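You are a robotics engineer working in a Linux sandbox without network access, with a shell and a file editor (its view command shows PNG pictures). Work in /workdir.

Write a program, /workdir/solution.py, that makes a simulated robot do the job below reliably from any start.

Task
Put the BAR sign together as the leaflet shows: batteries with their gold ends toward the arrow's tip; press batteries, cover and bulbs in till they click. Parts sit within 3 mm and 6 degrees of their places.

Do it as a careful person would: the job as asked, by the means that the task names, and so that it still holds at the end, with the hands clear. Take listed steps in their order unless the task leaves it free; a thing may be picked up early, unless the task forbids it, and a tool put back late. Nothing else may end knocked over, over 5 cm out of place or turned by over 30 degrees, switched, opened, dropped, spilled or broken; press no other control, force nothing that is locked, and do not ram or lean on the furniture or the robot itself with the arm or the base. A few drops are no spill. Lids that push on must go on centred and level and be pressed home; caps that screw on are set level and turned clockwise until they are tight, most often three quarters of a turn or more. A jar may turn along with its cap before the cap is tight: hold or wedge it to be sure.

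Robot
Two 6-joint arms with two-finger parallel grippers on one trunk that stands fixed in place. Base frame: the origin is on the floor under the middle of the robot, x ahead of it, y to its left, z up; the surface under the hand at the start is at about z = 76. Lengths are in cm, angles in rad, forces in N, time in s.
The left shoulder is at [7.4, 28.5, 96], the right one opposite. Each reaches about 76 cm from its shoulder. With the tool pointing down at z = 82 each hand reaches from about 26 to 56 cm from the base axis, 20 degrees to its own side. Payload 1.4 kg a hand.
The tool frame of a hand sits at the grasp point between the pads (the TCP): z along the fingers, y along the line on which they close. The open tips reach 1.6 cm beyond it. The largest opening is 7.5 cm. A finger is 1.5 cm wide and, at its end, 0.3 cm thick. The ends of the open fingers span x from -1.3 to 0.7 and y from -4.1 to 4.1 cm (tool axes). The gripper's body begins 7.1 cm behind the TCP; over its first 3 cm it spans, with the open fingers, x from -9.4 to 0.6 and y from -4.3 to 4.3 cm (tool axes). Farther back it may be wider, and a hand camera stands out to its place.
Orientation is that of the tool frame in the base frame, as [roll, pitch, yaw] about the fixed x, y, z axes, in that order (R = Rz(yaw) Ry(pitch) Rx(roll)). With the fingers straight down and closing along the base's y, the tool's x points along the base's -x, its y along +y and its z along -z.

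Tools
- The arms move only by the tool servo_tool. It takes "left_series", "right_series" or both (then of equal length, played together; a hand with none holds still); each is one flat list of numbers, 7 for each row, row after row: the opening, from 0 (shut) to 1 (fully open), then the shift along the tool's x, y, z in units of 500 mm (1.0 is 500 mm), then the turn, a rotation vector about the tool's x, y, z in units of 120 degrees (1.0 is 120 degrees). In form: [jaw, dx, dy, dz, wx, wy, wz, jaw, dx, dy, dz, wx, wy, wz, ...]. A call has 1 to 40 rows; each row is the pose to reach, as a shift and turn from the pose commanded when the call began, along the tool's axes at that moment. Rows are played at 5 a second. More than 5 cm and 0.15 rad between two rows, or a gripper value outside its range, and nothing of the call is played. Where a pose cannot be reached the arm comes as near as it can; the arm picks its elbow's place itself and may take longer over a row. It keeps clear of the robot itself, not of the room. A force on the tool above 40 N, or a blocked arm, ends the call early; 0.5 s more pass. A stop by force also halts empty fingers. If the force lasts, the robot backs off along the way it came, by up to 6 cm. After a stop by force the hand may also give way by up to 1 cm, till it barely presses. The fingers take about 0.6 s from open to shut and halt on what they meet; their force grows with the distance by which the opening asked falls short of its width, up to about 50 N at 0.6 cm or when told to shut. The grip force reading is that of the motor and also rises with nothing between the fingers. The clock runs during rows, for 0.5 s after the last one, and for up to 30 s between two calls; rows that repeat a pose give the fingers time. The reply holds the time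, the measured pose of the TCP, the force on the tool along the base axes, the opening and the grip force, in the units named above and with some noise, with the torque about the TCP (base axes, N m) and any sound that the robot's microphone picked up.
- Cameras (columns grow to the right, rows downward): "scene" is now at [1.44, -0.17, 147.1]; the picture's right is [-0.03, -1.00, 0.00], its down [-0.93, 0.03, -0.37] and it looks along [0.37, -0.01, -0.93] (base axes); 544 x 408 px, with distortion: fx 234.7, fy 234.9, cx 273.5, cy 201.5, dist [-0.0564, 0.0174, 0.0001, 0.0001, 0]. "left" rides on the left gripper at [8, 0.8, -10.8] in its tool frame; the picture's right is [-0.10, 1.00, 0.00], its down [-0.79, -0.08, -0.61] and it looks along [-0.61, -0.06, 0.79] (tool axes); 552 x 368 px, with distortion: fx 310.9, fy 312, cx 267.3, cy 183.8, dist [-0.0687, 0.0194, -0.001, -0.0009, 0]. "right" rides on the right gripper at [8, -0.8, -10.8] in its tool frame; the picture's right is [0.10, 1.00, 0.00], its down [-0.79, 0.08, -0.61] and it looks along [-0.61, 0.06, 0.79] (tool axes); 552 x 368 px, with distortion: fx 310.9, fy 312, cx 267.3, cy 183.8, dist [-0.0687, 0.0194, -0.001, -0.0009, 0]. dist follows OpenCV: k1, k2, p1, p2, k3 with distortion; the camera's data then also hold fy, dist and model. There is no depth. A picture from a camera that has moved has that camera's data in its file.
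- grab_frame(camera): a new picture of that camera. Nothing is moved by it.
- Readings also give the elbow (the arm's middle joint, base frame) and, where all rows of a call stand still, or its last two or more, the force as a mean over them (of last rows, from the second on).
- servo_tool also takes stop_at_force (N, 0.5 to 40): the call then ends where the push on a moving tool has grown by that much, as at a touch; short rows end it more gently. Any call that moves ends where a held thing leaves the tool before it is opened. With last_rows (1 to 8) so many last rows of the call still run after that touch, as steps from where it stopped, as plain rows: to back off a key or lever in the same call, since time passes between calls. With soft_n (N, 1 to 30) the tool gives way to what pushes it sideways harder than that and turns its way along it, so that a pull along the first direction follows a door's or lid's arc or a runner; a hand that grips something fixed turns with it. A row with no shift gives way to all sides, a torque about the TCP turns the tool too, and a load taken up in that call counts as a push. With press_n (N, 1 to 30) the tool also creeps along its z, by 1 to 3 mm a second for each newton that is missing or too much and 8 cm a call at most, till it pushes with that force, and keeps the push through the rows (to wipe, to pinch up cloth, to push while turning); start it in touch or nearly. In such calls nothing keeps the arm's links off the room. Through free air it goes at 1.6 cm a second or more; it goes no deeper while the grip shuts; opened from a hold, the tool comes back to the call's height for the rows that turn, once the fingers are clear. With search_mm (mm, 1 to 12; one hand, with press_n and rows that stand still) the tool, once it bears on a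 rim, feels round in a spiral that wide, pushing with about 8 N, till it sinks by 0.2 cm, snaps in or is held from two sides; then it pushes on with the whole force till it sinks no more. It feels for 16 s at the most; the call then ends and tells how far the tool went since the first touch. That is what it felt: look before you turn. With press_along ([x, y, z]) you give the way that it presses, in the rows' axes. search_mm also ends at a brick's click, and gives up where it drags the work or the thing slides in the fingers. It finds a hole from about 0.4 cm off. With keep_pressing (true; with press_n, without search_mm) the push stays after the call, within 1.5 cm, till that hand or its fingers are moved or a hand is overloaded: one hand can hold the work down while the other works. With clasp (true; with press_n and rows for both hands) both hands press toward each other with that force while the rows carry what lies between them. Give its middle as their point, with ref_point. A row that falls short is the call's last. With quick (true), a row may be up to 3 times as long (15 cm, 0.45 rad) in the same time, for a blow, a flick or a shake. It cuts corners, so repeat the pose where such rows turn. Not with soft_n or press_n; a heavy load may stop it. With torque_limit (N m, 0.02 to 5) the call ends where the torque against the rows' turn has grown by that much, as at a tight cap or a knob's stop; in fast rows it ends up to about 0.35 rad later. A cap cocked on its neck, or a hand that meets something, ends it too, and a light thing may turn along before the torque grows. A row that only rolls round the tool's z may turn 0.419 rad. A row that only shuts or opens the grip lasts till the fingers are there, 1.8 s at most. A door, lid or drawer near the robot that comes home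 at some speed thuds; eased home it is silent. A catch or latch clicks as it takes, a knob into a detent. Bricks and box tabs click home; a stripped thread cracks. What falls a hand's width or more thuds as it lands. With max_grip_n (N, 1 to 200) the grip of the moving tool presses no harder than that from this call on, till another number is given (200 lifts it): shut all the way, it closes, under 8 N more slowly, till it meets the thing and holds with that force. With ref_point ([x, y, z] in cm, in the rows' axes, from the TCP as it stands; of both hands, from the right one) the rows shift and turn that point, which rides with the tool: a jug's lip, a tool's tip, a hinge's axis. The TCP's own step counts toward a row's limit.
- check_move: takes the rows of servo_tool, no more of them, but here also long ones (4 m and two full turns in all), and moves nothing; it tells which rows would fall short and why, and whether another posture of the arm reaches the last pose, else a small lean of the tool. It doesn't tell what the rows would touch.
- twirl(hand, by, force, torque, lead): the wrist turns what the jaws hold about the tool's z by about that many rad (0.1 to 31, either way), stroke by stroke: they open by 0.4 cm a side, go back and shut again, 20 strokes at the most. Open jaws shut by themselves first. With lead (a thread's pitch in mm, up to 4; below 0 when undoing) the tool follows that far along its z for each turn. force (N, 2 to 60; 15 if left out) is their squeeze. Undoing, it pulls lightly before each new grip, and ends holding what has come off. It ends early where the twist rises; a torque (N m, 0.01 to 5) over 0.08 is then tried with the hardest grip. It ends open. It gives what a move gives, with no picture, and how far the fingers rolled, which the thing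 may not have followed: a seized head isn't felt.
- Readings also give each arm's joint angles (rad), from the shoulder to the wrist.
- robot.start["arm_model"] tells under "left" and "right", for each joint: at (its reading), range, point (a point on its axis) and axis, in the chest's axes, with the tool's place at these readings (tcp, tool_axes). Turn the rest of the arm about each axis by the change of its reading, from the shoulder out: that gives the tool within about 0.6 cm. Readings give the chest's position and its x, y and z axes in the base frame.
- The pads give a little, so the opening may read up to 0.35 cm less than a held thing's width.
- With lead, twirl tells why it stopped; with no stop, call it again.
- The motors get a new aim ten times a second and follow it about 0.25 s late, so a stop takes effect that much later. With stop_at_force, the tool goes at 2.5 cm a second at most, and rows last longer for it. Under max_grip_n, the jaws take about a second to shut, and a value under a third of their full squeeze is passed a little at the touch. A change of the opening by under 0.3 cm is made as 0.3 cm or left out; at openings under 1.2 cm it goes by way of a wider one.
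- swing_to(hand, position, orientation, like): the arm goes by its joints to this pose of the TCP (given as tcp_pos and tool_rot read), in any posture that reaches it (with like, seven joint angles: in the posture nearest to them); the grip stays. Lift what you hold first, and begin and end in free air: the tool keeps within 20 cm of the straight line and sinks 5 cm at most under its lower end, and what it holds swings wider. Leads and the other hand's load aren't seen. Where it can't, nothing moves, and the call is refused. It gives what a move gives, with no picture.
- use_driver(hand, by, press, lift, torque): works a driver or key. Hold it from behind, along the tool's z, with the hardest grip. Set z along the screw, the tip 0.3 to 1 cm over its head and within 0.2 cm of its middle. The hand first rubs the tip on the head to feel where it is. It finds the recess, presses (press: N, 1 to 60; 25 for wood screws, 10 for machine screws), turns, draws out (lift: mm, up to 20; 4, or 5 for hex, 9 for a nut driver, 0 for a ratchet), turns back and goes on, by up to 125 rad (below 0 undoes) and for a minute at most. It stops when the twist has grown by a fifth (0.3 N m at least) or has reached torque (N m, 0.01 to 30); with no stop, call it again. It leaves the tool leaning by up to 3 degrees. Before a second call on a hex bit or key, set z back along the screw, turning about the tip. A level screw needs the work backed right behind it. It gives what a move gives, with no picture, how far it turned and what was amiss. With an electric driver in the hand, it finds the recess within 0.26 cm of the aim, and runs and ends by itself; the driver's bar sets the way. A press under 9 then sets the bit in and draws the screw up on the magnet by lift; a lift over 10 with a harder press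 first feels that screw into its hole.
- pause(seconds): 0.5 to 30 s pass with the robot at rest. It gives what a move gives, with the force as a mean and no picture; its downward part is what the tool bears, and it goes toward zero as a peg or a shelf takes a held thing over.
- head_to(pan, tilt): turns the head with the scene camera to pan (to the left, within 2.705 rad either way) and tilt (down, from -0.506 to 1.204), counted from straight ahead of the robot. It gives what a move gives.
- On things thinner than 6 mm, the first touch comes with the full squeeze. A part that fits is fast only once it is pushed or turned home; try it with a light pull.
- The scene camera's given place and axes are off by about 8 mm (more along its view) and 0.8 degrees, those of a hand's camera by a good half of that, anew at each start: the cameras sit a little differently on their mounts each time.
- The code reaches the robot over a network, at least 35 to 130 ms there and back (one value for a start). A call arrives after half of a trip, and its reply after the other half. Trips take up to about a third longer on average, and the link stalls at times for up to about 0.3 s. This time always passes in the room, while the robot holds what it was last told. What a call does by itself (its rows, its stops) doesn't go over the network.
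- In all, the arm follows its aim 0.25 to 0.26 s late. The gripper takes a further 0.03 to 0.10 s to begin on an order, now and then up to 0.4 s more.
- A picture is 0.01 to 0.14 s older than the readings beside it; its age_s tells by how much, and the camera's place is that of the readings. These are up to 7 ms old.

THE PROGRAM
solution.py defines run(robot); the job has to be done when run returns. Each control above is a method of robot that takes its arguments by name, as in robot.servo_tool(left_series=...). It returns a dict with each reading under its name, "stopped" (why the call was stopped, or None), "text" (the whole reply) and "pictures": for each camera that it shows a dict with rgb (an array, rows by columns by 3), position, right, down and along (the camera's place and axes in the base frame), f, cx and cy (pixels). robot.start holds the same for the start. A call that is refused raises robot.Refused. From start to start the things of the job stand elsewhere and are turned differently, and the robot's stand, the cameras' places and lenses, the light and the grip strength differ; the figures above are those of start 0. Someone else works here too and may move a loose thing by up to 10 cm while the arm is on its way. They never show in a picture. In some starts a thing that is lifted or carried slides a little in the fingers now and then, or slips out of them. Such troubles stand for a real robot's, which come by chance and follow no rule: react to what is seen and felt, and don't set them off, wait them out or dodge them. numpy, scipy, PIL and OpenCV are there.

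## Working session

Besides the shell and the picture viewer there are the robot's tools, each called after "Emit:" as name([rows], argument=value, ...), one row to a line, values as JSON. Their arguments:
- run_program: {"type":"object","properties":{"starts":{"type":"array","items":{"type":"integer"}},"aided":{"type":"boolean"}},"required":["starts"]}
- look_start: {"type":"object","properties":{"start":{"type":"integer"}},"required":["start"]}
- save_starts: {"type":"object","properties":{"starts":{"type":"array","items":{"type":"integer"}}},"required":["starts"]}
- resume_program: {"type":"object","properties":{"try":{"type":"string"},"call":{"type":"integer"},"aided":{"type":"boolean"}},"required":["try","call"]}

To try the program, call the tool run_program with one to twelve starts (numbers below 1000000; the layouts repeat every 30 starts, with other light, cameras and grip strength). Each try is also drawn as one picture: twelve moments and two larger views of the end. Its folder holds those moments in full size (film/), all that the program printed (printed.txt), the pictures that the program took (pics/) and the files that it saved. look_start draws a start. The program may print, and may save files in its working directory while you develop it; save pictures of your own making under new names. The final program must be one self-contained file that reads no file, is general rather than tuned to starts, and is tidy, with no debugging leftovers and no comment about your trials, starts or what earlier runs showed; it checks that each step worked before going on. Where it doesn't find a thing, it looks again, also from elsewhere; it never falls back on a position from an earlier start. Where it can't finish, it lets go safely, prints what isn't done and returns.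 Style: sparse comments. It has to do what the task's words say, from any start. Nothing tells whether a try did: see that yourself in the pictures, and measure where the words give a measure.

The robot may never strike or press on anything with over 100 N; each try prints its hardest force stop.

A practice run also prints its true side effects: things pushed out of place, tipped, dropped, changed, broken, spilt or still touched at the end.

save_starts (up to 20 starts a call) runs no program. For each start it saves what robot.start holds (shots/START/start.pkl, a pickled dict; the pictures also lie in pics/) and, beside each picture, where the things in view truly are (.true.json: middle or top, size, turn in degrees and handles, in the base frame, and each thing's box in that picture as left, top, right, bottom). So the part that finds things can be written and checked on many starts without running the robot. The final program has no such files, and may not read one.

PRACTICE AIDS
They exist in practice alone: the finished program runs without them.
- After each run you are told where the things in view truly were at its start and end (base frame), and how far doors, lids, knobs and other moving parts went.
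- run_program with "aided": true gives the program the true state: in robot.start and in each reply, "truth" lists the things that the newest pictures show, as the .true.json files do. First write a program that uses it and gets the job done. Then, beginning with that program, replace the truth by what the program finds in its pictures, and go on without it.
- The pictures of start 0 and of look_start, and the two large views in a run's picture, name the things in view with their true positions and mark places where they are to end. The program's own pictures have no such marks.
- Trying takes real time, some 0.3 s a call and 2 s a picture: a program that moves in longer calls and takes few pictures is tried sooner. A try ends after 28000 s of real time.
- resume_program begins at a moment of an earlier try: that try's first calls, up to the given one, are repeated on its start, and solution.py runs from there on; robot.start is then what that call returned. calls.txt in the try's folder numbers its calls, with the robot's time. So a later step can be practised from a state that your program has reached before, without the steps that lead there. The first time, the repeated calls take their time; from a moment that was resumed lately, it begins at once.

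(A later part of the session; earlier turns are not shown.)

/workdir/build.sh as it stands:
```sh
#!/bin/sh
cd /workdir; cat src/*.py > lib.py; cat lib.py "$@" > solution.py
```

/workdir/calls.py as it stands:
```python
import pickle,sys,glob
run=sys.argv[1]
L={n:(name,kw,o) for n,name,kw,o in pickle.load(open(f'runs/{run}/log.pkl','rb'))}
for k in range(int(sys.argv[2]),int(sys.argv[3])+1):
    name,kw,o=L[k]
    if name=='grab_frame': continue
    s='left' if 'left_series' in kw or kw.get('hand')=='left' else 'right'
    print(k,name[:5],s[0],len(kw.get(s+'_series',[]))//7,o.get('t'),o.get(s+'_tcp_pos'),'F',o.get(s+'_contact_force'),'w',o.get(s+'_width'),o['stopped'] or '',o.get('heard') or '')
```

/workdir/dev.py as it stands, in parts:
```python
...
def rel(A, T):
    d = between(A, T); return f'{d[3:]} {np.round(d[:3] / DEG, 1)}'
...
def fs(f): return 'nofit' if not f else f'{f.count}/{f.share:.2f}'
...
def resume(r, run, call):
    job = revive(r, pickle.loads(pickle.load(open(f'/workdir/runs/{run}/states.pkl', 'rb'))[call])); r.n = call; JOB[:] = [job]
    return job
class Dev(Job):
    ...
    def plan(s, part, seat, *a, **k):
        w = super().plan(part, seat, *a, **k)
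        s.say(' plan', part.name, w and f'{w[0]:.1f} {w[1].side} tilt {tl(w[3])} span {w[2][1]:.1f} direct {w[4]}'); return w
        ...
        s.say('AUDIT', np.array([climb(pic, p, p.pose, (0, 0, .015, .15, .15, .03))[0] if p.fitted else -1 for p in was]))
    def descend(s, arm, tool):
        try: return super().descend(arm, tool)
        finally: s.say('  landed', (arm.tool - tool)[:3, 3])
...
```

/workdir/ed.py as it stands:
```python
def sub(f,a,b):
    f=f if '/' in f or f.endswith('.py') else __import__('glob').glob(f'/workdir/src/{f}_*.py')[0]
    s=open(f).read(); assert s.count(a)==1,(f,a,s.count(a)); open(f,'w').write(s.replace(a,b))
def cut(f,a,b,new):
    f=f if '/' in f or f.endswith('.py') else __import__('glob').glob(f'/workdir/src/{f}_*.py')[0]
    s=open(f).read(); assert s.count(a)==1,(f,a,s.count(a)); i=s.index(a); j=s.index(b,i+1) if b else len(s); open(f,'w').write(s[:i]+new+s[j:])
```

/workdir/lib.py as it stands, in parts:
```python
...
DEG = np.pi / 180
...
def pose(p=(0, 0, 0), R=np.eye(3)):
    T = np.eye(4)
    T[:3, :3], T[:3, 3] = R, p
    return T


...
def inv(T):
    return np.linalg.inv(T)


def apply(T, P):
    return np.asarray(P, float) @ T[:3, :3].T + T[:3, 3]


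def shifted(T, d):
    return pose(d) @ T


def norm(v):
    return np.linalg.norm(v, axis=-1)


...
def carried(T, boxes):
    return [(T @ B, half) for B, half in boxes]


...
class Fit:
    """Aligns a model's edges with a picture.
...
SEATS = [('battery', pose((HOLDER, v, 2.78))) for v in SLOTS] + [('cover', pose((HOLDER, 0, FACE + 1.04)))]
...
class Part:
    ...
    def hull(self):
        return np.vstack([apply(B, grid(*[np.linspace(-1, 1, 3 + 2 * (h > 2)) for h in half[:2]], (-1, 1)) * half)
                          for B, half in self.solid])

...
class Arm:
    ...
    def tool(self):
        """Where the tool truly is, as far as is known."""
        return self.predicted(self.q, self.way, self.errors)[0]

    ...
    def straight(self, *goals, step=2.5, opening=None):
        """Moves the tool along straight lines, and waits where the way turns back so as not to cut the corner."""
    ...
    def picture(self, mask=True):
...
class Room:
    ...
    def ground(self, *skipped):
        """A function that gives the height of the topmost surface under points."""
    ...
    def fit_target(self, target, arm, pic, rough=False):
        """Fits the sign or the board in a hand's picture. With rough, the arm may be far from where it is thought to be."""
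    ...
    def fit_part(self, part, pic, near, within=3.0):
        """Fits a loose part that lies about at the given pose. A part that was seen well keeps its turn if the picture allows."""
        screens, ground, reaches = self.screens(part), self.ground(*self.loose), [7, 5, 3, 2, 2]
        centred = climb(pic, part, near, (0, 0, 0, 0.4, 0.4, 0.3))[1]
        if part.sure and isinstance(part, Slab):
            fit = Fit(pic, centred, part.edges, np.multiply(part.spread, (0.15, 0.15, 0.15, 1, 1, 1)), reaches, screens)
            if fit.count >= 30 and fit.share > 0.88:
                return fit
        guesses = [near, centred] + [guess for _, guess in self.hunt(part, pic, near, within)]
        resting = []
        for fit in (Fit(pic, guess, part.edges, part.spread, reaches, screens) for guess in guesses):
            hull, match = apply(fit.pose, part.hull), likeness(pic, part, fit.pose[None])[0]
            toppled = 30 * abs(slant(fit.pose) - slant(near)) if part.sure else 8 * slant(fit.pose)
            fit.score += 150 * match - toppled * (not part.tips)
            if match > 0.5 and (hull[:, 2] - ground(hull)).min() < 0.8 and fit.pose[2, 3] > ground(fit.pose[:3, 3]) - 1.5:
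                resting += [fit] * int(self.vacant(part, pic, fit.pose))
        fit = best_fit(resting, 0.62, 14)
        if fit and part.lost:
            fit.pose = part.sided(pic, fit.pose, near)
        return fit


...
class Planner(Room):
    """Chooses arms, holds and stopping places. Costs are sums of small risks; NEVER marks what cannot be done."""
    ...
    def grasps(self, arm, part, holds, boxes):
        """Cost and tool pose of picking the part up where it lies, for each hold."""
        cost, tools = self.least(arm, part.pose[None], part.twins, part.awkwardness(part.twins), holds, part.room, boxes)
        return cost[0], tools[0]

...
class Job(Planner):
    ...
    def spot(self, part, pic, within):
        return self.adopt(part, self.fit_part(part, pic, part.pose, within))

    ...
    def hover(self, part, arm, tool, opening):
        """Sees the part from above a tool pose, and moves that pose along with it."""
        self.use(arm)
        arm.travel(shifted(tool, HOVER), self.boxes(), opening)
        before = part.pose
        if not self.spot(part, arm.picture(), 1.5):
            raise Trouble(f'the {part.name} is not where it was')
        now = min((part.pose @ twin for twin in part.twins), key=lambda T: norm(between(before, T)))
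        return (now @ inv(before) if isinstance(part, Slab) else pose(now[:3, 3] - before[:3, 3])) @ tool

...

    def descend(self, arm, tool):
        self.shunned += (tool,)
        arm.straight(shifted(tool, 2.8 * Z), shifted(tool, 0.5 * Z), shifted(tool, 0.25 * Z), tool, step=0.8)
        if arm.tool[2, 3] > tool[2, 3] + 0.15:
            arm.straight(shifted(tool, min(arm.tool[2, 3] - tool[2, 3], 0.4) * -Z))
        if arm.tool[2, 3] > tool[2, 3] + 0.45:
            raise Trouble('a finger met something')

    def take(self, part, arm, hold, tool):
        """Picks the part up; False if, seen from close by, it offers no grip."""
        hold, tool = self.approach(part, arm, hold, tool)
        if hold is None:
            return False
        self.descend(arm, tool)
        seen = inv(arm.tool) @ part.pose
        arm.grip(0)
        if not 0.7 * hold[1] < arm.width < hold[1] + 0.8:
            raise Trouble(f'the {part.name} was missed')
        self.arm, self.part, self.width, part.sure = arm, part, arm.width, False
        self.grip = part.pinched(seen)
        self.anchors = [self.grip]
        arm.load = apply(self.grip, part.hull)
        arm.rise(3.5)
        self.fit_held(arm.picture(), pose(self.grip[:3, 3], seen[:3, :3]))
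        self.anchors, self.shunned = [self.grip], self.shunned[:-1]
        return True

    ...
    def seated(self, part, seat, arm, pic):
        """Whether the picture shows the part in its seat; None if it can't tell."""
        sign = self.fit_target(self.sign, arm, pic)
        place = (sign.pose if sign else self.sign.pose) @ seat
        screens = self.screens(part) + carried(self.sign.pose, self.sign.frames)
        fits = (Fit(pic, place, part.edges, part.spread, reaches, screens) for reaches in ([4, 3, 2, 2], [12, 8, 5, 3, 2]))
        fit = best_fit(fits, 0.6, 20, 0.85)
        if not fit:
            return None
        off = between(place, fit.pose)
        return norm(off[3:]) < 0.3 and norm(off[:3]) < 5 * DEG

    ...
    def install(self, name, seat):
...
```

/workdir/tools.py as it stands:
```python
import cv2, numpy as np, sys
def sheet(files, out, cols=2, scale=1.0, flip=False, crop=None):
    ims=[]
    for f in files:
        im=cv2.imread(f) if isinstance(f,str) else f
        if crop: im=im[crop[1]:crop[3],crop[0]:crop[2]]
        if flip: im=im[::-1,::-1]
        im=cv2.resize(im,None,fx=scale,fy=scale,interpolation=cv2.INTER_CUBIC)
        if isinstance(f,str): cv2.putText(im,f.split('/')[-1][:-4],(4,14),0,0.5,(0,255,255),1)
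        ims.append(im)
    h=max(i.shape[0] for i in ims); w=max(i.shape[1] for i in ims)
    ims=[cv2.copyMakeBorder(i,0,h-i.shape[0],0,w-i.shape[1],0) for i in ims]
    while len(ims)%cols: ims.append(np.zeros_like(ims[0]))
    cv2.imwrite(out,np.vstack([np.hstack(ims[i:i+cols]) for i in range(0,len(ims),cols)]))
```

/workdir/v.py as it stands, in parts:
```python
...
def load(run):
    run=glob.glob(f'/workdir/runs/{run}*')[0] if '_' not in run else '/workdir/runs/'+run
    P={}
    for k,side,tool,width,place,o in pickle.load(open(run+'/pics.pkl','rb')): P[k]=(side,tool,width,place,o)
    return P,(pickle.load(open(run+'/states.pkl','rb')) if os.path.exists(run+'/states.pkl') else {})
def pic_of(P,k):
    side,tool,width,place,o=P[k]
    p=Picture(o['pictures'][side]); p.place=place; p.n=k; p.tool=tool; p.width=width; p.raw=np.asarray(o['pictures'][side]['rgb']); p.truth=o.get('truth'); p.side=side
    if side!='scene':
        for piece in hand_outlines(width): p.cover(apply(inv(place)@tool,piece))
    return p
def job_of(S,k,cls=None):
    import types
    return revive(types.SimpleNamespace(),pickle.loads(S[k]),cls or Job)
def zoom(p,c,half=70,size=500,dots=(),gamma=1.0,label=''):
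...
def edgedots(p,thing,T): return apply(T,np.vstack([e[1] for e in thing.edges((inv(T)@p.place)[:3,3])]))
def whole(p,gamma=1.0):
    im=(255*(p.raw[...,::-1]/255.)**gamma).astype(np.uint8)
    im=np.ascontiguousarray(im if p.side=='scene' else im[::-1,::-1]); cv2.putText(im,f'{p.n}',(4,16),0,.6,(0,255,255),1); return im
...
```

```bash
cd /workdir && sed -n '/^71 ADV/,/^84 /p' runs/035_start68/out.txt | cut -c1-150 | head -30; echo; sed -n '/^226 ADV/,/^285 /p' runs/035_start75/out.txt | cut -c1-150 | grep -v "AUDIT\|REVIEW\|board" | head -40
```

```text
71 ADVANCE battery [-13.27  -1.49] t 142 real 241
71  plan battery None
71  FREE battery
71  TURN battery
Trying again: the battery cannot be gripped.
71  REVIEW
73 board [ 61.61 -12.02  77.2 ] y-90 t0 sign [61.93  8.85 77.2 ] y-90 t0
73 AUDIT [0.93]
73 ADVANCE battery [-13.27  -1.49] t 148 real 249
75  spot battery 63/0.93 [41.02 20.34 76.37] y121 t2 T[39.7, 21.7, 76.7] y122 t0
75  plan battery None
75  FREE battery
75  TURN battery
Trying again: the battery cannot be gripped.
75  REVIEW
77 board [ 61.61 -12.02  77.2 ] y-90 t0 sign [61.93  8.85 77.2 ] y-90 t0
77 AUDIT [0.93]
77 ADVANCE battery [-13.27  -1.49] t 158 real 262
79  spot battery 63/0.93 [40.96 20.49 76.52] y121 t1 T[39.7, 21.7, 76.7] y122 t0
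79  plan battery 9.4 left tilt 1 span 1.4 direct True
81  spot battery 66/0.97 [40.71 20.43 76.72] y121 t0 T[39.7, 21.7, 76.7] y122 t0
82   landed [ 0.   -0.03  0.06]
85   held 26/0.96 d[-0.14  0.01 -0.13] [ 0.  -0.5  0.6] w1.3 at [-0.01  0.01  1.18]
88   obs [0.05 0.28 3.64] [-0.1  0.   0.1] sign 117/0.99 held 27/1.00 d[ 0.02 -0.01 -0.03] [-0.   0.1 -0. ] w1.3 T[59.5, 23.7, 83.6] y-90 t11
90   obs [-0.14  0.28  1.86] [-0.1  0.3  0.2] sign 116/0.95 held 27/1.00 d[-0.01  0.    0.02] [ 0. -0. -0.] w1.3 T[59.3, 23.6, 81.9] y-90 t11
92   obs [-0.05  0.03  1.76] [-0.2 -0.   0.2] sign 122/1.00 held 27/1.00 d[ 0.01  0.   -0.02] [-0.   0.1 -0. ] w1.3 T[59.4, 23.4, 81.7] y-90 t11
95   obs [-0.05  0.09  0.42] [ 0.9 -0.1 -0.1] sign 116/0.95 held 19/0.95 d[-0.04 -0.    0.04] [ 0.  -0.7  0.2] w1.3 T[59.4, 23.4, 80.5] y-90 t11
    97 servo l 6  [58.97 23.34 80.15] F [ 2.7 -0.9 14.9] w 1.3  snap
97   pressed True
102  REVIEW

226 ADVANCE white bulb [0. 5.] t 419 real 733
229  spot white bulb 52/1.00 [ 48.85 -28.19  80.88] y-89 t1 T[48.9, -28.5, 79.9] y-90 t0
229  plan white bulb 10.7 right tilt 0 span 2.5 direct False
231  spot white bulb 50/1.00 [ 48.89 -27.96  80.94] y9 t1 T[48.9, -28.5, 79.9] y-90 t0
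232   landed [-0.    0.18  0.01]
235   held 39/0.93 d[ 0.1  -0.03 -0.11] [ 1.  -0.5  0. ] w2.32 at [-0.29 -0.03  0.49]
235  set down 
237   held 40/0.95 d[-0.    0.01 -0.03] [ 0.2 -0.3 -0. ] w2.36 at [-0.29 -0.03  0.46]
243  spot white bulb 56/1.00 [ 34.51 -12.25  79.17] y41 t1 T[34.8, -12.6, 78.0] y-44 t0
243 ADVANCE white bulb [0. 5.] t 454 real 778
243  plan white bulb 3.6 left tilt 35 span 2.5 direct True
246  spot white bulb nofit  T[34.8, -12.6, 78.0] y-44 t0
Trying again: the white bulb is not where it was.
249 ADVANCE white bulb [0. 5.] t 476 real 801
251  spot white bulb 58/0.97 [ 34.58 -12.42  79.14] y-7 t1 T[34.8, -12.6, 78.0] y-44 t0
251  plan white bulb 3.6 left tilt 35 span 2.5 direct True
254  spot white bulb nofit  T[34.8, -12.6, 78.0] y-44 t0
Trying again: the white bulb is not where it was.
257 ADVANCE white bulb [0. 5.] t 503 real 830
259  spot white bulb 56/0.93 [ 34.57 -12.44  79.16] y-4 t1 T[34.8, -12.6, 78.0] y-44 t0
259  plan white bulb 3.6 left tilt 35 span 2.5 direct True
262  spot white bulb nofit  T[34.8, -12.6, 78.0] y-44 t0
Trying again: the white bulb is not where it was.
265 ADVANCE white bulb [0. 5.] t 530 real 860
267  spot white bulb 58/0.97 [ 34.56 -12.49  79.16] y0 t0 T[34.8, -12.6, 78.0] y-44 t0
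267  plan white bulb 3.6 left tilt 35 span 2.5 direct True
270  spot white bulb 65/0.93 [ 34.54 -12.56  79.62] y0 t1 T[34.8, -12.6, 78.0] y-44 t0
271   landed [ 0.04 -0.    0.07]
274   held 51/0.98 d[ 0.07  0.01 -0.21] [ 0.9 -1.5 -0.7] w2.36 at [-0.07  0.01  0.43]
276   obs [-0.74  0.33  3.04] [ 0.9  0.6 -0. ] sign 248/0.91 held 48/0.92 d[-0.02  0.    0.01] [-0.9 -0.2  0.6] w2.32 T[65.3, 20.4, 84.2] y2 t2
278   obs [-0.19  0.08  2.21] [0.1 0.1 0.2] sign 242/0.92 held 44/0.85 d[-0.    0.   -0.01] [-0.1 -0.1  0.1] w2.36 T[65.9, 20.1, 83.4] y2 t1
280   obs [-0.05  0.04  1.76] [ 0.3 -0.5 -0.2] sign 238/0.90 held 48/0.92 d[-0.   -0.   -0.01] [-0.3 -0.2  0.2] w2.32 T[66.0, 20.1, 82.9] y2 t1
283   obs [-0.07  0.02  0.15] [ 0.1 -0.   0.3] sign 273/0.85 held 34/0.89 d[-0.02  0.    0.01] [-0.3 -0.2  0.2] w2.32 T[66.0, 20.1, 81.3] y2 t1
    285 servo l 6  [65.49 19.56 82.91] F [-1.8  2.3 16.4] w 2.32  snap
285   pressed True
```

```bash
cd /workdir && python3 calls.py 035_start64 100 104 | cut -c1-120; python3 calls.py 035_start64 112 115 | cut -c1-120; python3 calls.py 035_start64 144 148 | cut -c1-120; grep -n "sign \[" runs/035_start60/out.txt | cut -c1-100; grep "obs\|snap" runs/035_start60/out.txt | head -12 | cut -c1-170; python3 - <<'EOF'
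from v import *
P,S=load('035_start64')
seen={}
for k in (101,108,112,106):
    for t in P[k][4].get('truth') or []:
        if any(w in t['name'] for w in ('coin','crank','mail','stack','pile','news','paper')): seen[t['name']]={a:b for a,b in t.items() if a not in ('name','box')}
for n,t in seen.items(): print(n,t)
ims=[]
for k in (101,108,112,145):
    p=pic_of(P,k); ims.append(whole(p,.8))
cv2.imwrite('v/a.png',np.vstack([np.hstack(ims[:2]),np.hstack(ims[2:])]))
EOF
```

```text
100 servo r 21 175.8 [69.52, -38.12, 82.2] F [7.4, -0.2, -0.5] w 7.48  
102 servo r 7 177.9 [69.73, -38.17, 80.08] F [-1.0, -0.1, 3.7] w 7.45  
103 servo r 2 178.8 [69.84, -38.13, 80.11] F [-1.2, -0.4, 3.2] w 7.45  
104 servo r 4 180.2 [69.94, -38.11, 83.17] F [-0.5, 0.3, -0.6] w 7.48  
113 servo r 8 205.9 [69.76, -38.01, 80.99] F [-10.6, 0.9, 5.3] w 7.45  
114 servo r 3 207.1 [70.06, -38.05, 80.95] F [-14.0, 0.3, 5.2] w 7.45  
115 servo r 4 208.5 [70.11, -38.04, 83.96] F [-1.4, 1.1, -0.6] w 7.48  
144 servo r 11 288.6 [69.61, -38.29, 82.51] F [0.4, 0.2, 0.2] w 7.48  
146 servo r 8 291.0 [69.63, -38.56, 79.0] F [-0.1, -0.4, 1.1] w 7.48  
147 servo r 2 292.0 [69.54, -38.27, 78.54] F [-1.8, -0.1, 0.9] w 7.48  
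148 servo r 4 293.5 [69.58, -38.21, 78.56] F [-3.3, -0.5, 0.2] w 6.59  
1:5 board [55.06 -5.54 77.2 ] y-89 t0 sign [55.29 15.25 77.2 ] y-89 t0
17:39 board [55.06 -5.54 77.2 ] y-89 t0 sign [55.29 15.25 77.2 ] y-89 t0
45:88 board [55.06 -5.54 77.2 ] y-89 t0 sign [55.27 15.19 77.2 ] y-89 t0
257:515 board [55.06 -5.54 77.2 ] y-89 t0 sign [54.73 15.1  77.2 ] y-84 t0
53   obs [0.14 0.08 3.27] [-0.3  0.4 -0.3] sign 122/0.94 held 25/0.86 d[ 0.02 -0.   -0.02] [-0.   0.2  0. ] w1.3 T[57.6, 28.4, 83.3] y-90 t6
55   obs [-0.22  0.01  1.5 ] [ 0.   0.5 -0. ] sign 123/0.94 held 29/1.00 d[-0. -0.  0.] [ 0.  -0.1 -0.1] w1.3 T[57.2, 28.3, 81.6] y-90 t6
58   obs [-0.    0.14  0.31] [-0.1 -0.   0.8] sign 123/0.92 held 23/1.00 d[-0.05  0.02  0.  ] [ 0.   0.3 -0.7] w1.3 T[57.4, 28.3, 80.4] y-90 t6
    59 servo l 5  [57.18 28.73 81.18] F [0.4 0.  7. ] w 1.3  snap
74   obs [-0.    0.02  3.4 ] [-0.1  0.5  0.1] sign 121/0.98 held 26/1.00 d[ 0.01 -0.01 -0.01] [ 0.  -0.3  0. ] w1.28 T[54.5, 28.3, 83.4] y-90 t72
76   obs [0.02 0.01 1.81] [-0.  -0.1 -0.1] sign 125/0.98 held 26/1.00 d[ 0.    0.   -0.01] [0. 0. 0.] w1.28 T[54.5, 28.3, 81.8] y-90 t72
79   obs [-0.03  0.13  0.46] [0.1 0.2 0.5] sign 123/0.96 held 16/0.89 d[-0.02  0.02  0.01] [-0.1  0.3 -0.5] w1.28 T[54.5, 28.3, 80.5] y-90 t72
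    81 servo l 5  [54.22 28.4  80.79] F [-1.4 -0.9 12.7] w 1.3  snap
117   obs [-0.08  0.16  3.41] [-0.1 -0.1  0.3] sign 107/1.00 held 51/0.96 d[ 0.    0.   -0.01] [ 0.1 -0.3 -0. ] w5.8 T[55.9, 28.5, 83.5] y90 t1
119   obs [-0.11 -0.01  1.96] [ 0.2  0.3 -0.1] sign 99/0.97 held 39/0.74 d[ 0. -0.  0.] [0. 0. 0.] w5.8 T[55.9, 28.3, 82.1] y90 t1
122   obs [-0.02  0.07  0.09] [0.  0.5 0.1] sign 99/0.88 held 53/1.00 d[-0.   -0.   -0.01] [0.  0.1 0. ] w5.8 T[55.9, 28.4, 80.2] y90 t1
    124 servo l 5  [55.8  28.74 80.91] F [ 2.5 -0.6 15.5] w 5.8  snap
coin sorter crank {'centre': [80.1, -35.7, 83.3], 'handles': [[80.1, -36.8, 82.0]], 'moves': 'turns', 'axis': [0.0, 1.0, 0.0], 'pivot': [80.1, -32.6, 86.5], 'now': 0.0, 'shut_open': [0.0, 360.0]}
coin tube rack {'centre': [74.5, -25.1, 80.4], 'handles': [[71.1, -25.1, 77.4]], 'moves': 'slides', 'axis': [-1.0, 0.0, 0.0], 'now': 0.0, 'shut_open': [0.0, 4.0]}
```

View /workdir/v/a.png

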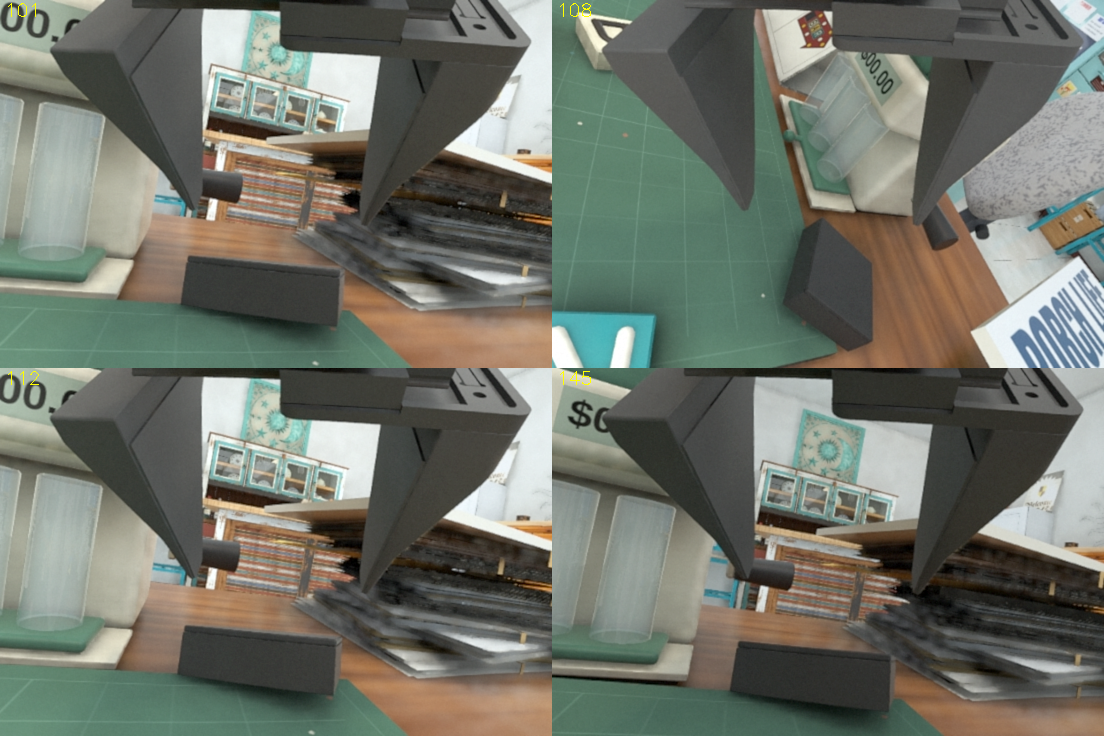

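```bash
cd /workdir && sed -n '/^271 ADV/,/^317 ADV/p' runs/035_start60/out.txt | cut -c1-170; python3 calls.py 035_start60 284 292 | cut -c1-110;  python3 calls.py 035_start60 304 316 | cut -c1-110
```

```text
271 ADVANCE white bulb [0. 5.] t 497 real 877
271  plan white bulb 2.1 left tilt 25 span 2.5 direct True
274  spot white bulb 63/0.93 [ 33.97 -13.67  79.22] y-0 t1 T[34.4, -13.6, 78.0] y107 t0
275   landed [-0.09 -0.04  0.1 ]
278   held 45/0.94 d[ 0.07 -0.01 -0.04] [ 0.1 -1.7 -0. ] w2.29 at [-0.1  -0.01  0.65]
280   obs [0.01 0.26 2.91] [ 0.1 -0.6 -0.1] sign 279/0.87 held 45/0.94 d[-0.01 -0.01  0.05] [-0.1 -0.9  0. ] w2.29 T[60.7, 15.6, 84.0] y159 t2
282   obs [ 0.24 -0.03  2.45] [-0.6  0.  -0. ] sign 277/0.86 held 46/0.96 d[-0.  0.  0.] [ 0.3  0.6 -0.1] w2.29 T[60.9, 15.3, 83.6] y159 t2
285   obs [-0.11 -0.02  0.21] [0.8 0.3 0. ] sign 312/0.83 held 30/0.86 d[-0.    0.01  0.01] [-0.5 -0.1  0.2] w2.29 T[60.5, 15.3, 81.3] y160 t3
    287 servo l 6  [59.83 15.68 82.52] F [-3.   1.7 14.4] w 2.29  snap
287   pressed True
292 ADVANCE white bulb [10.2  0. ] t 537 real 953
295  spot white bulb 50/1.00 [ 43.75 -39.63  81.01] y-98 t2 T[43.9, -39.5, 79.9] y-90 t0
295  plan white bulb 6.0 right tilt 40 span 2.5 direct True
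297  spot white bulb 46/0.82 [ 43.76 -39.31  80.85] y4 t1 T[43.9, -39.5, 79.9] y-90 t0
298   landed [-0.05 -0.02 -0.06]
301   held 46/0.87 d[-0.16  0.02  0.23] [ 0.3 -1.8 -0.3] w2.32 at [-0.41  0.02  0.79]
303   obs [-0.15 -0.12  3.1 ] [-1.4  0.3 -0. ] sign 435/0.79 held 40/0.77 d[ 0.01  0.02 -0.03] [ 0.5  0.6 -0.4] w2.32 T[56.4, 4.6, 84.3] y6 t1
305   obs [0.   0.28 1.37] [0.3 0.1 0.2] sign 321/0.81 held 40/0.77 d[-0.01  0.    0.05] [-0.1 -0.1  0.1] w2.32 T[56.5, 5.0, 82.6] y7 t1
307   obs [ 0.04 -0.21  1.32] [-0.9  0.5  0.1] sign 319/0.81 held 43/0.83 d[ 0.03 -0.   -0.09] [ 0.2  0.7 -0.1] w2.32 T[56.6, 4.6, 82.4] y6 t1
310   obs [-0.05 -0.04  0.15] [ 0.8 -0.8 -0.1] sign 233/0.83 held 28/0.74 d[-0.02  0.    0.03] [-0.  -1.4 -0. ] w2.32 T[56.5, 4.7, 81.3] y6 t1
    312 servo r 7  [55.55  3.99 81.7 ] F [-3.7 -2.6 16.1] w 2.32  snap
312   pressed True
317 ADVANCE white bulb [ 0. -5.] t 582 real 1040
284 servo l 5 525.6 [60.03, 15.55, 83.02] F [3.3, -0.5, 5.5] w 2.29  
286 servo l 5 527.6 [59.99, 15.6, 82.83] F [1.9, -0.3, 8.6] w 2.29  
287 servo l 6 529.4 [59.83, 15.68, 82.52] F [-3.0, 1.7, 14.4] w 2.29  snap
288 servo l 9 531.8 [59.98, 15.65, 82.95] F [-1.2, 0.1, 1.8] w 2.29  
289 servo l 4 533.4 [59.82, 15.71, 82.69] F [-1.0, 1.3, 0.7] w 3.1  
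290 servo l 4 534.8 [59.71, 15.68, 86.25] F [-2.6, 1.1, -1.1] w 3.1  
291 servo l 4 536.6 [59.76, 15.69, 86.59] F [-3.7, 1.8, -0.3] w 7.48  
304 servo r 3 563.4 [56.06, 4.23, 83.6] F [-7.7, -5.2, 0.4] w 2.32  
306 servo r 6 566.1 [56.18, 3.83, 83.59] F [8.9, 7.3, 0.2] w 2.32  
308 servo r 7 568.4 [55.86, 4.26, 82.76] F [-9.6, -7.0, 0.5] w 2.32  
309 servo r 5 570.0 [55.77, 4.23, 82.26] F [-3.3, -1.9, 3.6] w 2.32  
311 servo r 6 572.4 [55.69, 4.17, 82.07] F [-1.5, -1.1, 8.4] w 2.32  
312 servo r 7 574.4 [55.55, 3.99, 81.7] F [-3.7, -2.6, 16.1] w 2.32  snap
313 servo r 12 577.4 [55.87, 4.14, 82.19] F [1.2, 0.3, 2.4] w 2.32  
314 servo r 4 579.0 [55.2, 3.7, 81.23] F [-2.3, -2.0, 0.9] w 3.13  
315 servo r 3 580.2 [54.96, 3.7, 85.03] F [-0.3, -2.2, -0.8] w 3.13  
316 servo r 4 582.0 [54.87, 3.8, 85.21] F [1.8, 0.3, -0.2] w 7.48  
```

```bash
cd /workdir && sed -n '/^233 ADV/,/^253 ADV/p' runs/035_start60/out.txt | cut -c1-170; python3 calls.py 035_start60 227 245 | cut -c1-110; python3 - <<'EOF'
from v import *
P,S=load('035_start60')
p=pic_of(P,233); j=job_of(S,233); b=j.parts[5]
print(j.sign.pose[:3,3], b.pose[:3,3])
seat=inv(j.sign.pose)@b.pose; arm=j.arms[0]
sign=j.fit_target(j.sign,arm,p); print(fs(sign), rel(j.sign.pose,sign.pose))
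place=sign.pose@seat
screens=j.screens(b)+carried(j.sign.pose,j.sign.frames)
for reaches in ([4,3,2,2],[12,8,5,3,2]):
    f=Fit(p,place,b.edges,b.spread,reaches,screens); print(fs(f),f.score,rel(place,f.pose))
cv2.imwrite('v/a.png',zoom(p,place[:3,3],200,700,[(edgedots(p,b,place),(0,0,255)),(edgedots(p,b,f.pose),(0,255,0))]))
EOF
```

```text
233 ADVANCE tile R [4.99 0.  ] t 429 real 762
235  spot tile R 114/0.90 [55.08 10.17 80.28] y-89 t0 T[56.0, 10.0, 80.0] y-90 t0
235  plan tile R 5.3 left tilt 30 span 5.8 direct True
237  spot tile R 101/0.94 [55.28 10.4  80.08] y-89 t0 T[56.0, 10.0, 80.0] y-90 t0
238   landed [-0.04  0.    0.05]
241   held 90/0.87 d[-0.46 -0.03  0.22] [ 1.1 -1.1  1.3] w5.31 at [ 0.07 -0.03  1.98]
243   obs [-0.13  0.02  3.48] [-0.1 -0.3 -5.2] sign 190/0.85 held 96/0.92 d[ 0. -0. -0.] [-0.  0.  0.] w5.31 T[55.8, 9.9, 83.5] y-90 t0
245   obs [0.15 0.06 1.07] [ 0.1  0.  -0.3] sign 236/0.88 held 96/0.92 d[ 0.01 -0.   -0.01] [0.1 0.  0.1] w5.31 T[56.1, 9.9, 81.1] y-85 t0
248   obs [-0.01 -0.04  0.01] [-0.   0.   0.3] sign 226/0.86 held 72/0.87 d[-0.03  0.    0.03] [-0.1 -0.1 -0.2] w5.31 T[56.0, 9.9, 80.0] y-84 t0
253   seated True T[56.0, 9.9, 80.0] y-84 t0
253 ADVANCE white bulb [0. 5.] t 455 real 818
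227 servo l 4 422.4 [54.81, 10.12, 81.83] F [1.2, 1.0, 5.3] w 4.29  
229 servo l 4 424.4 [54.87, 10.08, 81.91] F [-4.6, 2.3, 1.1] w 4.29  
230 servo l 4 426.0 [54.72, 10.18, 81.54] F [-0.2, 0.3, 1.1] w 5.08  
231 servo l 3 427.2 [54.68, 10.15, 85.38] F [-0.4, 0.7, -1.6] w 5.08  
232 servo l 4 428.8 [54.67, 10.12, 85.45] F [1.4, 0.7, -0.3] w 7.48  
234 servo l 6 430.8 [52.84, 11.62, 89.26] F [-2.2, 0.0, -3.9] w 7.48  
236 servo l 17 437.3 [55.81, 10.67, 85.89] F [-2.7, 0.2, 0.2] w 7.48  
238 servo l 8 439.7 [56.15, 10.84, 82.1] F [-0.2, 0.0, 0.5] w 7.48  
239 servo l 4 441.3 [56.24, 10.91, 81.95] F [-2.8, 2.5, -0.1] w 5.45  
240 servo l 3 442.5 [56.19, 10.98, 85.0] F [0.1, 0.1, -2.5] w 5.31  
242 servo l 3 444.4 [56.2, 10.99, 85.53] F [10.4, -2.8, 0.3] w 5.31  
244 servo l 4 446.3 [56.26, 10.79, 83.04] F [1.8, -0.4, 1.6] w 5.31  
[55.17 15.23 77.2 ] [55.26 10.24 79.96]
366/0.86 [-0.01  0.06 -0.03] [ 0.  -0.1 -0. ]
115/0.91 101.35022364971319 [ 0.01 -0.21  0.22] [-0.2 -0.  -0.1]
115/0.91 101.34346414201174 [ 0.01 -0.22  0.23] [-0.2 -0.  -0.1]
```

```bash
cd /workdir && python3 - <<'EOF'
from ed import *
sub('h','''        return norm(off[3:]) < 0.3 and norm(off[:3]) < 5 * DEG''','''        return norm(off[3:]) < 0.4 and norm(off[:3]) < 4.5 * DEG''')
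sub('h','''    def descend(self, arm, tool):
        self.shunned += (tool,)
        arm.straight(shifted(tool, 2.8 * Z), shifted(tool, 0.5 * Z), shifted(tool, 0.25 * Z), tool, step=0.8)
''','''    def descend(self, arm, tool, up=Z):
        self.shunned += (tool,)
        arm.straight(*(shifted(tool, height * up) for height in (2.8, 0.5, 0.25, 0)), step=0.8)
''')
sub('h','''        self.descend(arm, tool)
        seen =''','''        self.descend(arm, tool, Z - tool[2, 1] * tool[:3, 1])  # in the fingers' own plane, so that they pass the part
        seen =''')
sub('h','''        if not self.spot(part, arm.picture(), 1.5):
''','''        if not self.spot(part, arm.picture(), 1.5):
            self.shunned += (tool,)
''')
sub('f','''            if match > 0.5 and (hull[:, 2] - ground(hull)).min() < 0.8 and fit.pose[2, 3] > ground(fit.pose[:3, 3]) - 1.5:
''','''            afloat = (hull[:, 2] - ground(hull)).min() > 0.8 + 0.6 * part.sure
            if match > 0.5 and not afloat and fit.pose[2, 3] > ground(fit.pose[:3, 3]) - 1.5:
''')
sub('g','''        """Cost and tool pose of picking the part up where it lies, for each hold."""
''','''        """Cost and tool pose of picking the part up, for each hold. If it seems sunk into the ground, so is the ground."""
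        lowest = min(apply(part.pose, part.hull), key=lambda point: point[2])
        sunk = self.ground(*self.loose)(lowest) - lowest[2]
        boxes = carried(pose(-sunk * Z), boxes) if 0 < sunk < 0.7 else boxes
''')
sub('g','''for each hold. If it seems sunk into the ground, so is the ground."""''','''for each hold. If it seems to lie too low, so does all around it."""''')
EOF
sed -i 's/def descend(s, arm, tool):/def descend(s, arm, tool, *a):/; s/super().descend(arm, tool)/super().descend(arm, tool, *a)/' dev.py
./build.sh; cat > t72.py <<'EOF'
from v import *
P,S=load('035_start68'); j=job_of(S,77); b=[p for p in j.loose if p.name=='battery'][0]
for z in (76.2,76.37,76.52,76.7):
    b.pose[2,3]=z; w=Planner.plan(j,b,SEATS[1][1]); print(z,w and (round(w[0],1),w[3][:3,3]))
EOF
python3 t72.py; cat > xr.py <<'EOF'
def main(r):
    job = resume(r, '035_start64', 99)
    job.install(*SEATS[2])
EOF
./build.sh dev.py xr.py
```

```text
76.2 (np.float64(7.7), array([41.05, 20.29, 77.45]))
76.37 (np.float64(7.7), array([41.05, 20.29, 77.62]))
76.52 (np.float64(7.7), array([41.05, 20.29, 77.77]))
76.7 (np.float64(7.7), array([41.05, 20.29, 77.95]))
```

Emit:
resume_program(try="035_start64", call=99, aided=true)

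```text
start 64: the program ran to its end; ended at 508 s after 162 calls; force stops 0; side effects: none; picture: runs/040_start64/film.png
truly, at the start (base frame, cm): cream letter tile middle [57.1, -20.1, 78.2], turned -66.0 degrees; yellow letter tile middle [58.2, -30.6, 78.2], turned 88.0 degrees; teal letter tile middle [57.5, -43.5, 78.2], turned 173.0 degrees; yellow globe bulb middle [43.9, -21.5, 79.9], turned -90.0 degrees; yellow globe bulb middle [49.7, -21.5, 79.9], turned -90.0 degrees; white globe bulb middle [43.9, -33.5, 79.9], turned -90.0 degrees; white globe bulb middle [49.7, -33.5, 79.9], turned -90.0 degrees; yellow globe bulb middle [49.7, -27.5, 79.9], turned -90.0 degrees; yellow globe bulb middle [49.7, -39.5, 79.9], turned -90.0 degrees; white globe bulb middle [43.9, -39.5, 79.9], turned -90.0 degrees; yellow globe bulb middle [43.9, -27.5, 79.9], turned -90.0 degrees; battery middle [42.2, 10.6, 77.9], turned -99.0 degrees; battery middle [40.7, 29.3, 77.9], turned -168.0 degrees; battery cover middle [71.0, -39.7, 78.2], turned 59.0 degrees; blunt pencil middle [42.5, -65.1, 76.4], turned -91.0 degrees; blunt pencil middle [44.7, -65.1, 76.4], turned -90.0 degrees
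truly, at the end (base frame, cm): cream letter tile middle [57.1, -20.1, 78.2], turned -66.0 degrees; yellow letter tile middle [34.4, -47.6, 77.0], turned 0.0 degrees; teal letter tile middle [57.5, -43.5, 78.2], turned 173.0 degrees; yellow globe bulb middle [43.9, -21.5, 79.9], turned -90.0 degrees; yellow globe bulb middle [49.7, -21.5, 79.9], turned -90.0 degrees; white globe bulb middle [43.9, -33.5, 79.9], turned -90.0 degrees; white globe bulb middle [49.7, -33.5, 79.9], turned -90.0 degrees; yellow globe bulb middle [49.7, -27.5, 79.9], turned -90.0 degrees; yellow globe bulb middle [49.7, -39.5, 79.9], turned -90.0 degrees; white globe bulb middle [43.9, -39.5, 79.9], turned -90.0 degrees; yellow globe bulb middle [43.9, -27.5, 79.9], turned -90.0 degrees; battery cover middle [56.0, 28.4, 80.1], turned 90.0 degrees; arrow sign middle [56.0, 14.9, 78.8], turned -90.0 degrees; folded booklet middle [51.0, 58.0, 76.1], turned 5.0 degrees; booklet stapler middle [79.5, 48.0, 79.1], turned -90.0 degrees; leaflet middle [82.9, 6.0, 89.3], turned -92.0 degrees
truly, parts that move: coin tube rack slides from 0 (shut) to 40 (open) mm: -0 at the start, -0 to -0 on the way, 0 at the end; coin sorter crank turns from 0 (shut) to 360 (open) degrees: -0 at the start, -0 to -0 on the way, -0 at the end
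```

```bash
cd /workdir && cut -c1-150 runs/040_start64/out.txt | grep -v "AUDIT\|REVIEW\|board\|obs" | head -30
```

```text
99 ADVANCE cover [-13.27   0.  ] t 0 real 1
99  plan cover 17.3 right tilt 51 span 7.0 direct False
101  spot cover 77/0.94 [ 71.2  -37.82  78.53] y59 t16 T[71.0, -39.7, 78.1] y59 t15
103   landed [ 0.45 -0.07  1.34]
Trying again: a finger met something.
106 ADVANCE cover [-13.27   0.  ] t 186 real 21
108  spot cover 81/0.99 [ 71.39 -38.1   78.46] y59 t15 T[71.0, -39.7, 78.1] y59 t15
110  spot tile R 122/0.96 [ 57.77 -42.11  78.43] y173 t1 T[57.5, -43.5, 78.2] y173 t0
110  plan cover 21.3 right tilt 51 span 7.0 direct False
112  spot cover 79/0.96 [ 71.19 -37.75  78.51] y59 t17 T[71.0, -39.7, 78.1] y59 t15
114  spot cover 44/0.92 [ 71.22 -38.02  78.35] y58 t17 T[71.0, -39.7, 78.1] y59 t15
116   landed [ 1.18 -0.01  3.09]
Trying again: a finger met something.
119 ADVANCE cover [-13.27   0.  ] t 215 real 58
121  spot cover 82/1.00 [ 71.42 -38.1   78.42] y59 t15 T[71.0, -39.7, 78.1] y59 t15
123  spot tile R 120/0.94 [ 57.72 -42.06  78.42] y173 t1 T[57.5, -43.5, 78.2] y173 t0
123  plan cover 24.5 right tilt 51 span 7.0 direct False
125  spot cover 67/0.82 [ 71.15 -37.7   78.6 ] y59 t15 T[71.0, -39.7, 78.1] y59 t15
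127   landed [ 0.85 -0.01  2.19]
Trying again: a finger met something.
130 ADVANCE cover [-13.27   0.  ] t 243 real 91
132  spot cover 82/1.00 [ 71.39 -38.11  78.44] y59 t15 T[71.0, -39.7, 78.1] y59 t15
134  spot tile R 120/0.94 [ 57.75 -42.08  78.41] y174 t1 T[57.5, -43.5, 78.2] y173 t0
134  plan cover 27.7 right tilt 51 span 7.0 direct False
136  spot cover 76/0.93 [ 71.18 -37.78  78.45] y59 t17 T[71.0, -39.7, 78.1] y59 t15
138  spot cover 62/0.76 [ 71.24 -37.08  78.08] y78 t22 T[71.0, -39.7, 78.1] y59 t15
140  spot cover nofit  T[71.0, -39.7, 78.1] y59 t15
Trying again: the cover is not where it was.
143 ADVANCE cover [-13.27   0.  ] t 271 real 125
145  spot cover 81/0.99 [ 71.49 -38.12  78.33] y-121 t15 T[71.0, -39.7, 78.1] y59 t15
```

```bash
cd /workdir && wc -l src/*.py && cat build.sh && tail -n 60 runs/040_start64/out.txt | cut -c1-220
```

```text
  125 src/a_geometry.py
  324 src/b_pictures.py
   50 src/c_hand.py
  375 src/d_kit.py
  261 src/e_arm.py
  203 src/f_room.py
  163 src/g_plan.py
  425 src/h_job.py
 1926 total
#!/bin/sh
cd /workdir; cat src/*.py > lib.py; cat lib.py "$@" > solution.py
173  REVIEW
175 board [55.8  -4.14 77.2 ] y-90 t0 sign [56.27 16.55 77.2 ] y-90 t0
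175 AUDIT [0.82 0.85]
175 ADVANCE cover [-13.27   0.  ] t 336 real 206
177  spot cover 80/0.98 [ 71.38 -38.08  78.47] y59 t15 T[71.0, -39.7, 78.1] y59 t15
179  spot tile R 123/0.97 [ 57.82 -42.08  78.44] y174 t0 T[57.5, -43.5, 78.2] y173 t0
179  plan cover 36.1 right tilt 51 span 7.0 direct False
181  spot cover 75/0.91 [ 71.23 -37.76  78.44] y59 t17 T[71.0, -39.7, 78.1] y59 t15
183  spot cover 43/0.90 [ 70.97 -37.67  78.57] y59 t17 T[71.0, -39.7, 78.1] y59 t15
185   landed [0.25 0.04 0.6 ]
Trying again: a finger met something.
186  REVIEW
188 board [55.8  -4.14 77.2 ] y-90 t0 sign [56.27 16.55 77.2 ] y-90 t0
188 AUDIT [0.82 0.84]
188 ADVANCE cover [-13.27   0.  ] t 364 real 241
190  spot cover 82/1.00 [ 71.49 -38.16  78.31] y59 t15 T[71.0, -39.7, 78.1] y59 t15
192  spot tile R 121/0.95 [ 57.78 -42.07  78.38] y173 t1 T[57.5, -43.5, 78.2] y173 t0
192  plan cover 39.1 right tilt 51 span 7.0 direct False
194  spot cover 73/0.89 [ 71.12 -37.69  78.57] y59 t15 T[71.0, -39.7, 78.1] y59 t15
196  spot cover 63/0.77 [ 71.26 -37.15  78.02] y78 t22 T[71.0, -39.7, 78.1] y59 t15
198  spot cover 59/0.72 [ 70.96 -38.08  78.54] y-118 t14 T[71.0, -39.7, 78.1] y59 t15
200  spot cover 69/0.84 [ 71.16 -37.94  78.44] y57 t14 T[71.0, -39.7, 78.1] y59 t15
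202   landed [0.4  0.03 0.89]
Trying again: a finger met something.
203  REVIEW
205 board [55.8  -4.14 77.2 ] y-90 t0 sign [56.27 16.55 77.2 ] y-90 t0
205 AUDIT [0.82 0.85]
205 ADVANCE cover [-13.27   0.  ] t 398 real 284
207  spot cover 81/0.99 [ 71.42 -38.09  78.43] y59 t15 T[71.0, -39.7, 78.1] y59 t15
209  spot tile R 123/0.97 [ 57.73 -42.05  78.43] y173 t1 T[57.5, -43.5, 78.2] y173 t0
209  plan cover 40.6 right tilt 51 span 7.0 direct False
211  spot cover 65/0.79 [ 71.17 -37.76  78.56] y59 t16 T[71.0, -39.7, 78.1] y59 t15
213  spot cover 74/0.90 [ 70.88 -38.    78.47] y52 t17 T[71.0, -39.7, 78.1] y59 t15
215   landed [ 0.66 -0.04  1.53]
Trying again: a finger met something.
216  REVIEW
218 board [55.8  -4.14 77.2 ] y-90 t0 sign [56.27 16.55 77.2 ] y-90 t0
218 AUDIT [0.82 0.84]
218 ADVANCE cover [-13.27   0.  ] t 427 real 320
220  spot cover 80/0.98 [ 71.42 -38.17  78.45] y59 t15 T[71.0, -39.7, 78.1] y59 t15
222  spot tile R 126/0.99 [ 57.76 -42.08  78.41] y173 t1 T[57.5, -43.5, 78.2] y173 t0
222  plan cover 43.1 right tilt 51 span 7.0 direct False
224  spot cover 76/0.93 [ 71.22 -37.77  78.49] y59 t17 T[71.0, -39.7, 78.1] y59 t15
226  spot cover 78/0.95 [ 71.31 -37.74  78.45] y60 t15 T[71.0, -39.7, 78.1] y59 t15
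227   landed [0.02 0.01 0.03]
230   held 58/0.77 d[-0.13 -0.04  0.36] [ 0.7 -0.6  0.8] w6.59 at [ 0.07 -0.04  3.89]
230  set down 
232   held 74/0.99 d[-0.03  0.    0.03] [0.4 0.1 0. ] w6.59 at [ 0.04 -0.04  3.92]
238  spot cover 42/0.64 [34.78 12.73 76.72] y70 t1 T[34.8, 10.7, 77.0] y159 t0
238 ADVANCE cover [-13.27   0.  ] t 466 real 379
238  plan cover 1.7 left tilt 1 span 5.9 direct True
241  spot cover 66/0.93 [35.   12.16 77.28] y159 t0 T[34.8, 10.7, 77.0] y159 t0
243  spot cover 81/0.99 [34.84 12.04 77.27] y159 t0 T[34.8, 10.7, 77.0] y159 t0
244   landed [-0.07  0.02 -0.06]
247   held 54/1.00 d[-0.03 -0.   -0.08] [ 0.5 -0.2  0.2] w5.81 at [-0.02 -0.    1.28]
249   obs [-0.21 -0.06  3.26] [-0.5  0.2  0.4] sign 135/0.94 held 54/0.98 d[0.   0.   0.01] [ 0.1 -0.1 -0.2] w5.81 T[55.8, 28.4, 83.4] y90 t0
251   obs [-0.14 -0.01  1.78] [ 0.   0.2 -0.1] sign 114/1.00 held 51/0.93 d[0. 0. 0.] [-0.1 -0.1 -0.1] w5.81 T[55.8, 28.4, 81.9] y90 t1
254   obs [-0.04  0.04  0.06] [-0.1  0.2 -0. ] sign 89/0.98 held 54/1.00 d[-0.01 -0.01 -0.  ] [0.1 0.2 0.3] w5.81 T[55.9, 28.4, 80.2] y90 t1
    256 servo l 5  [56.08 28.2  81.02] F [ 0.4  0.6 14.6] w 5.81  snap
256   pressed True
```

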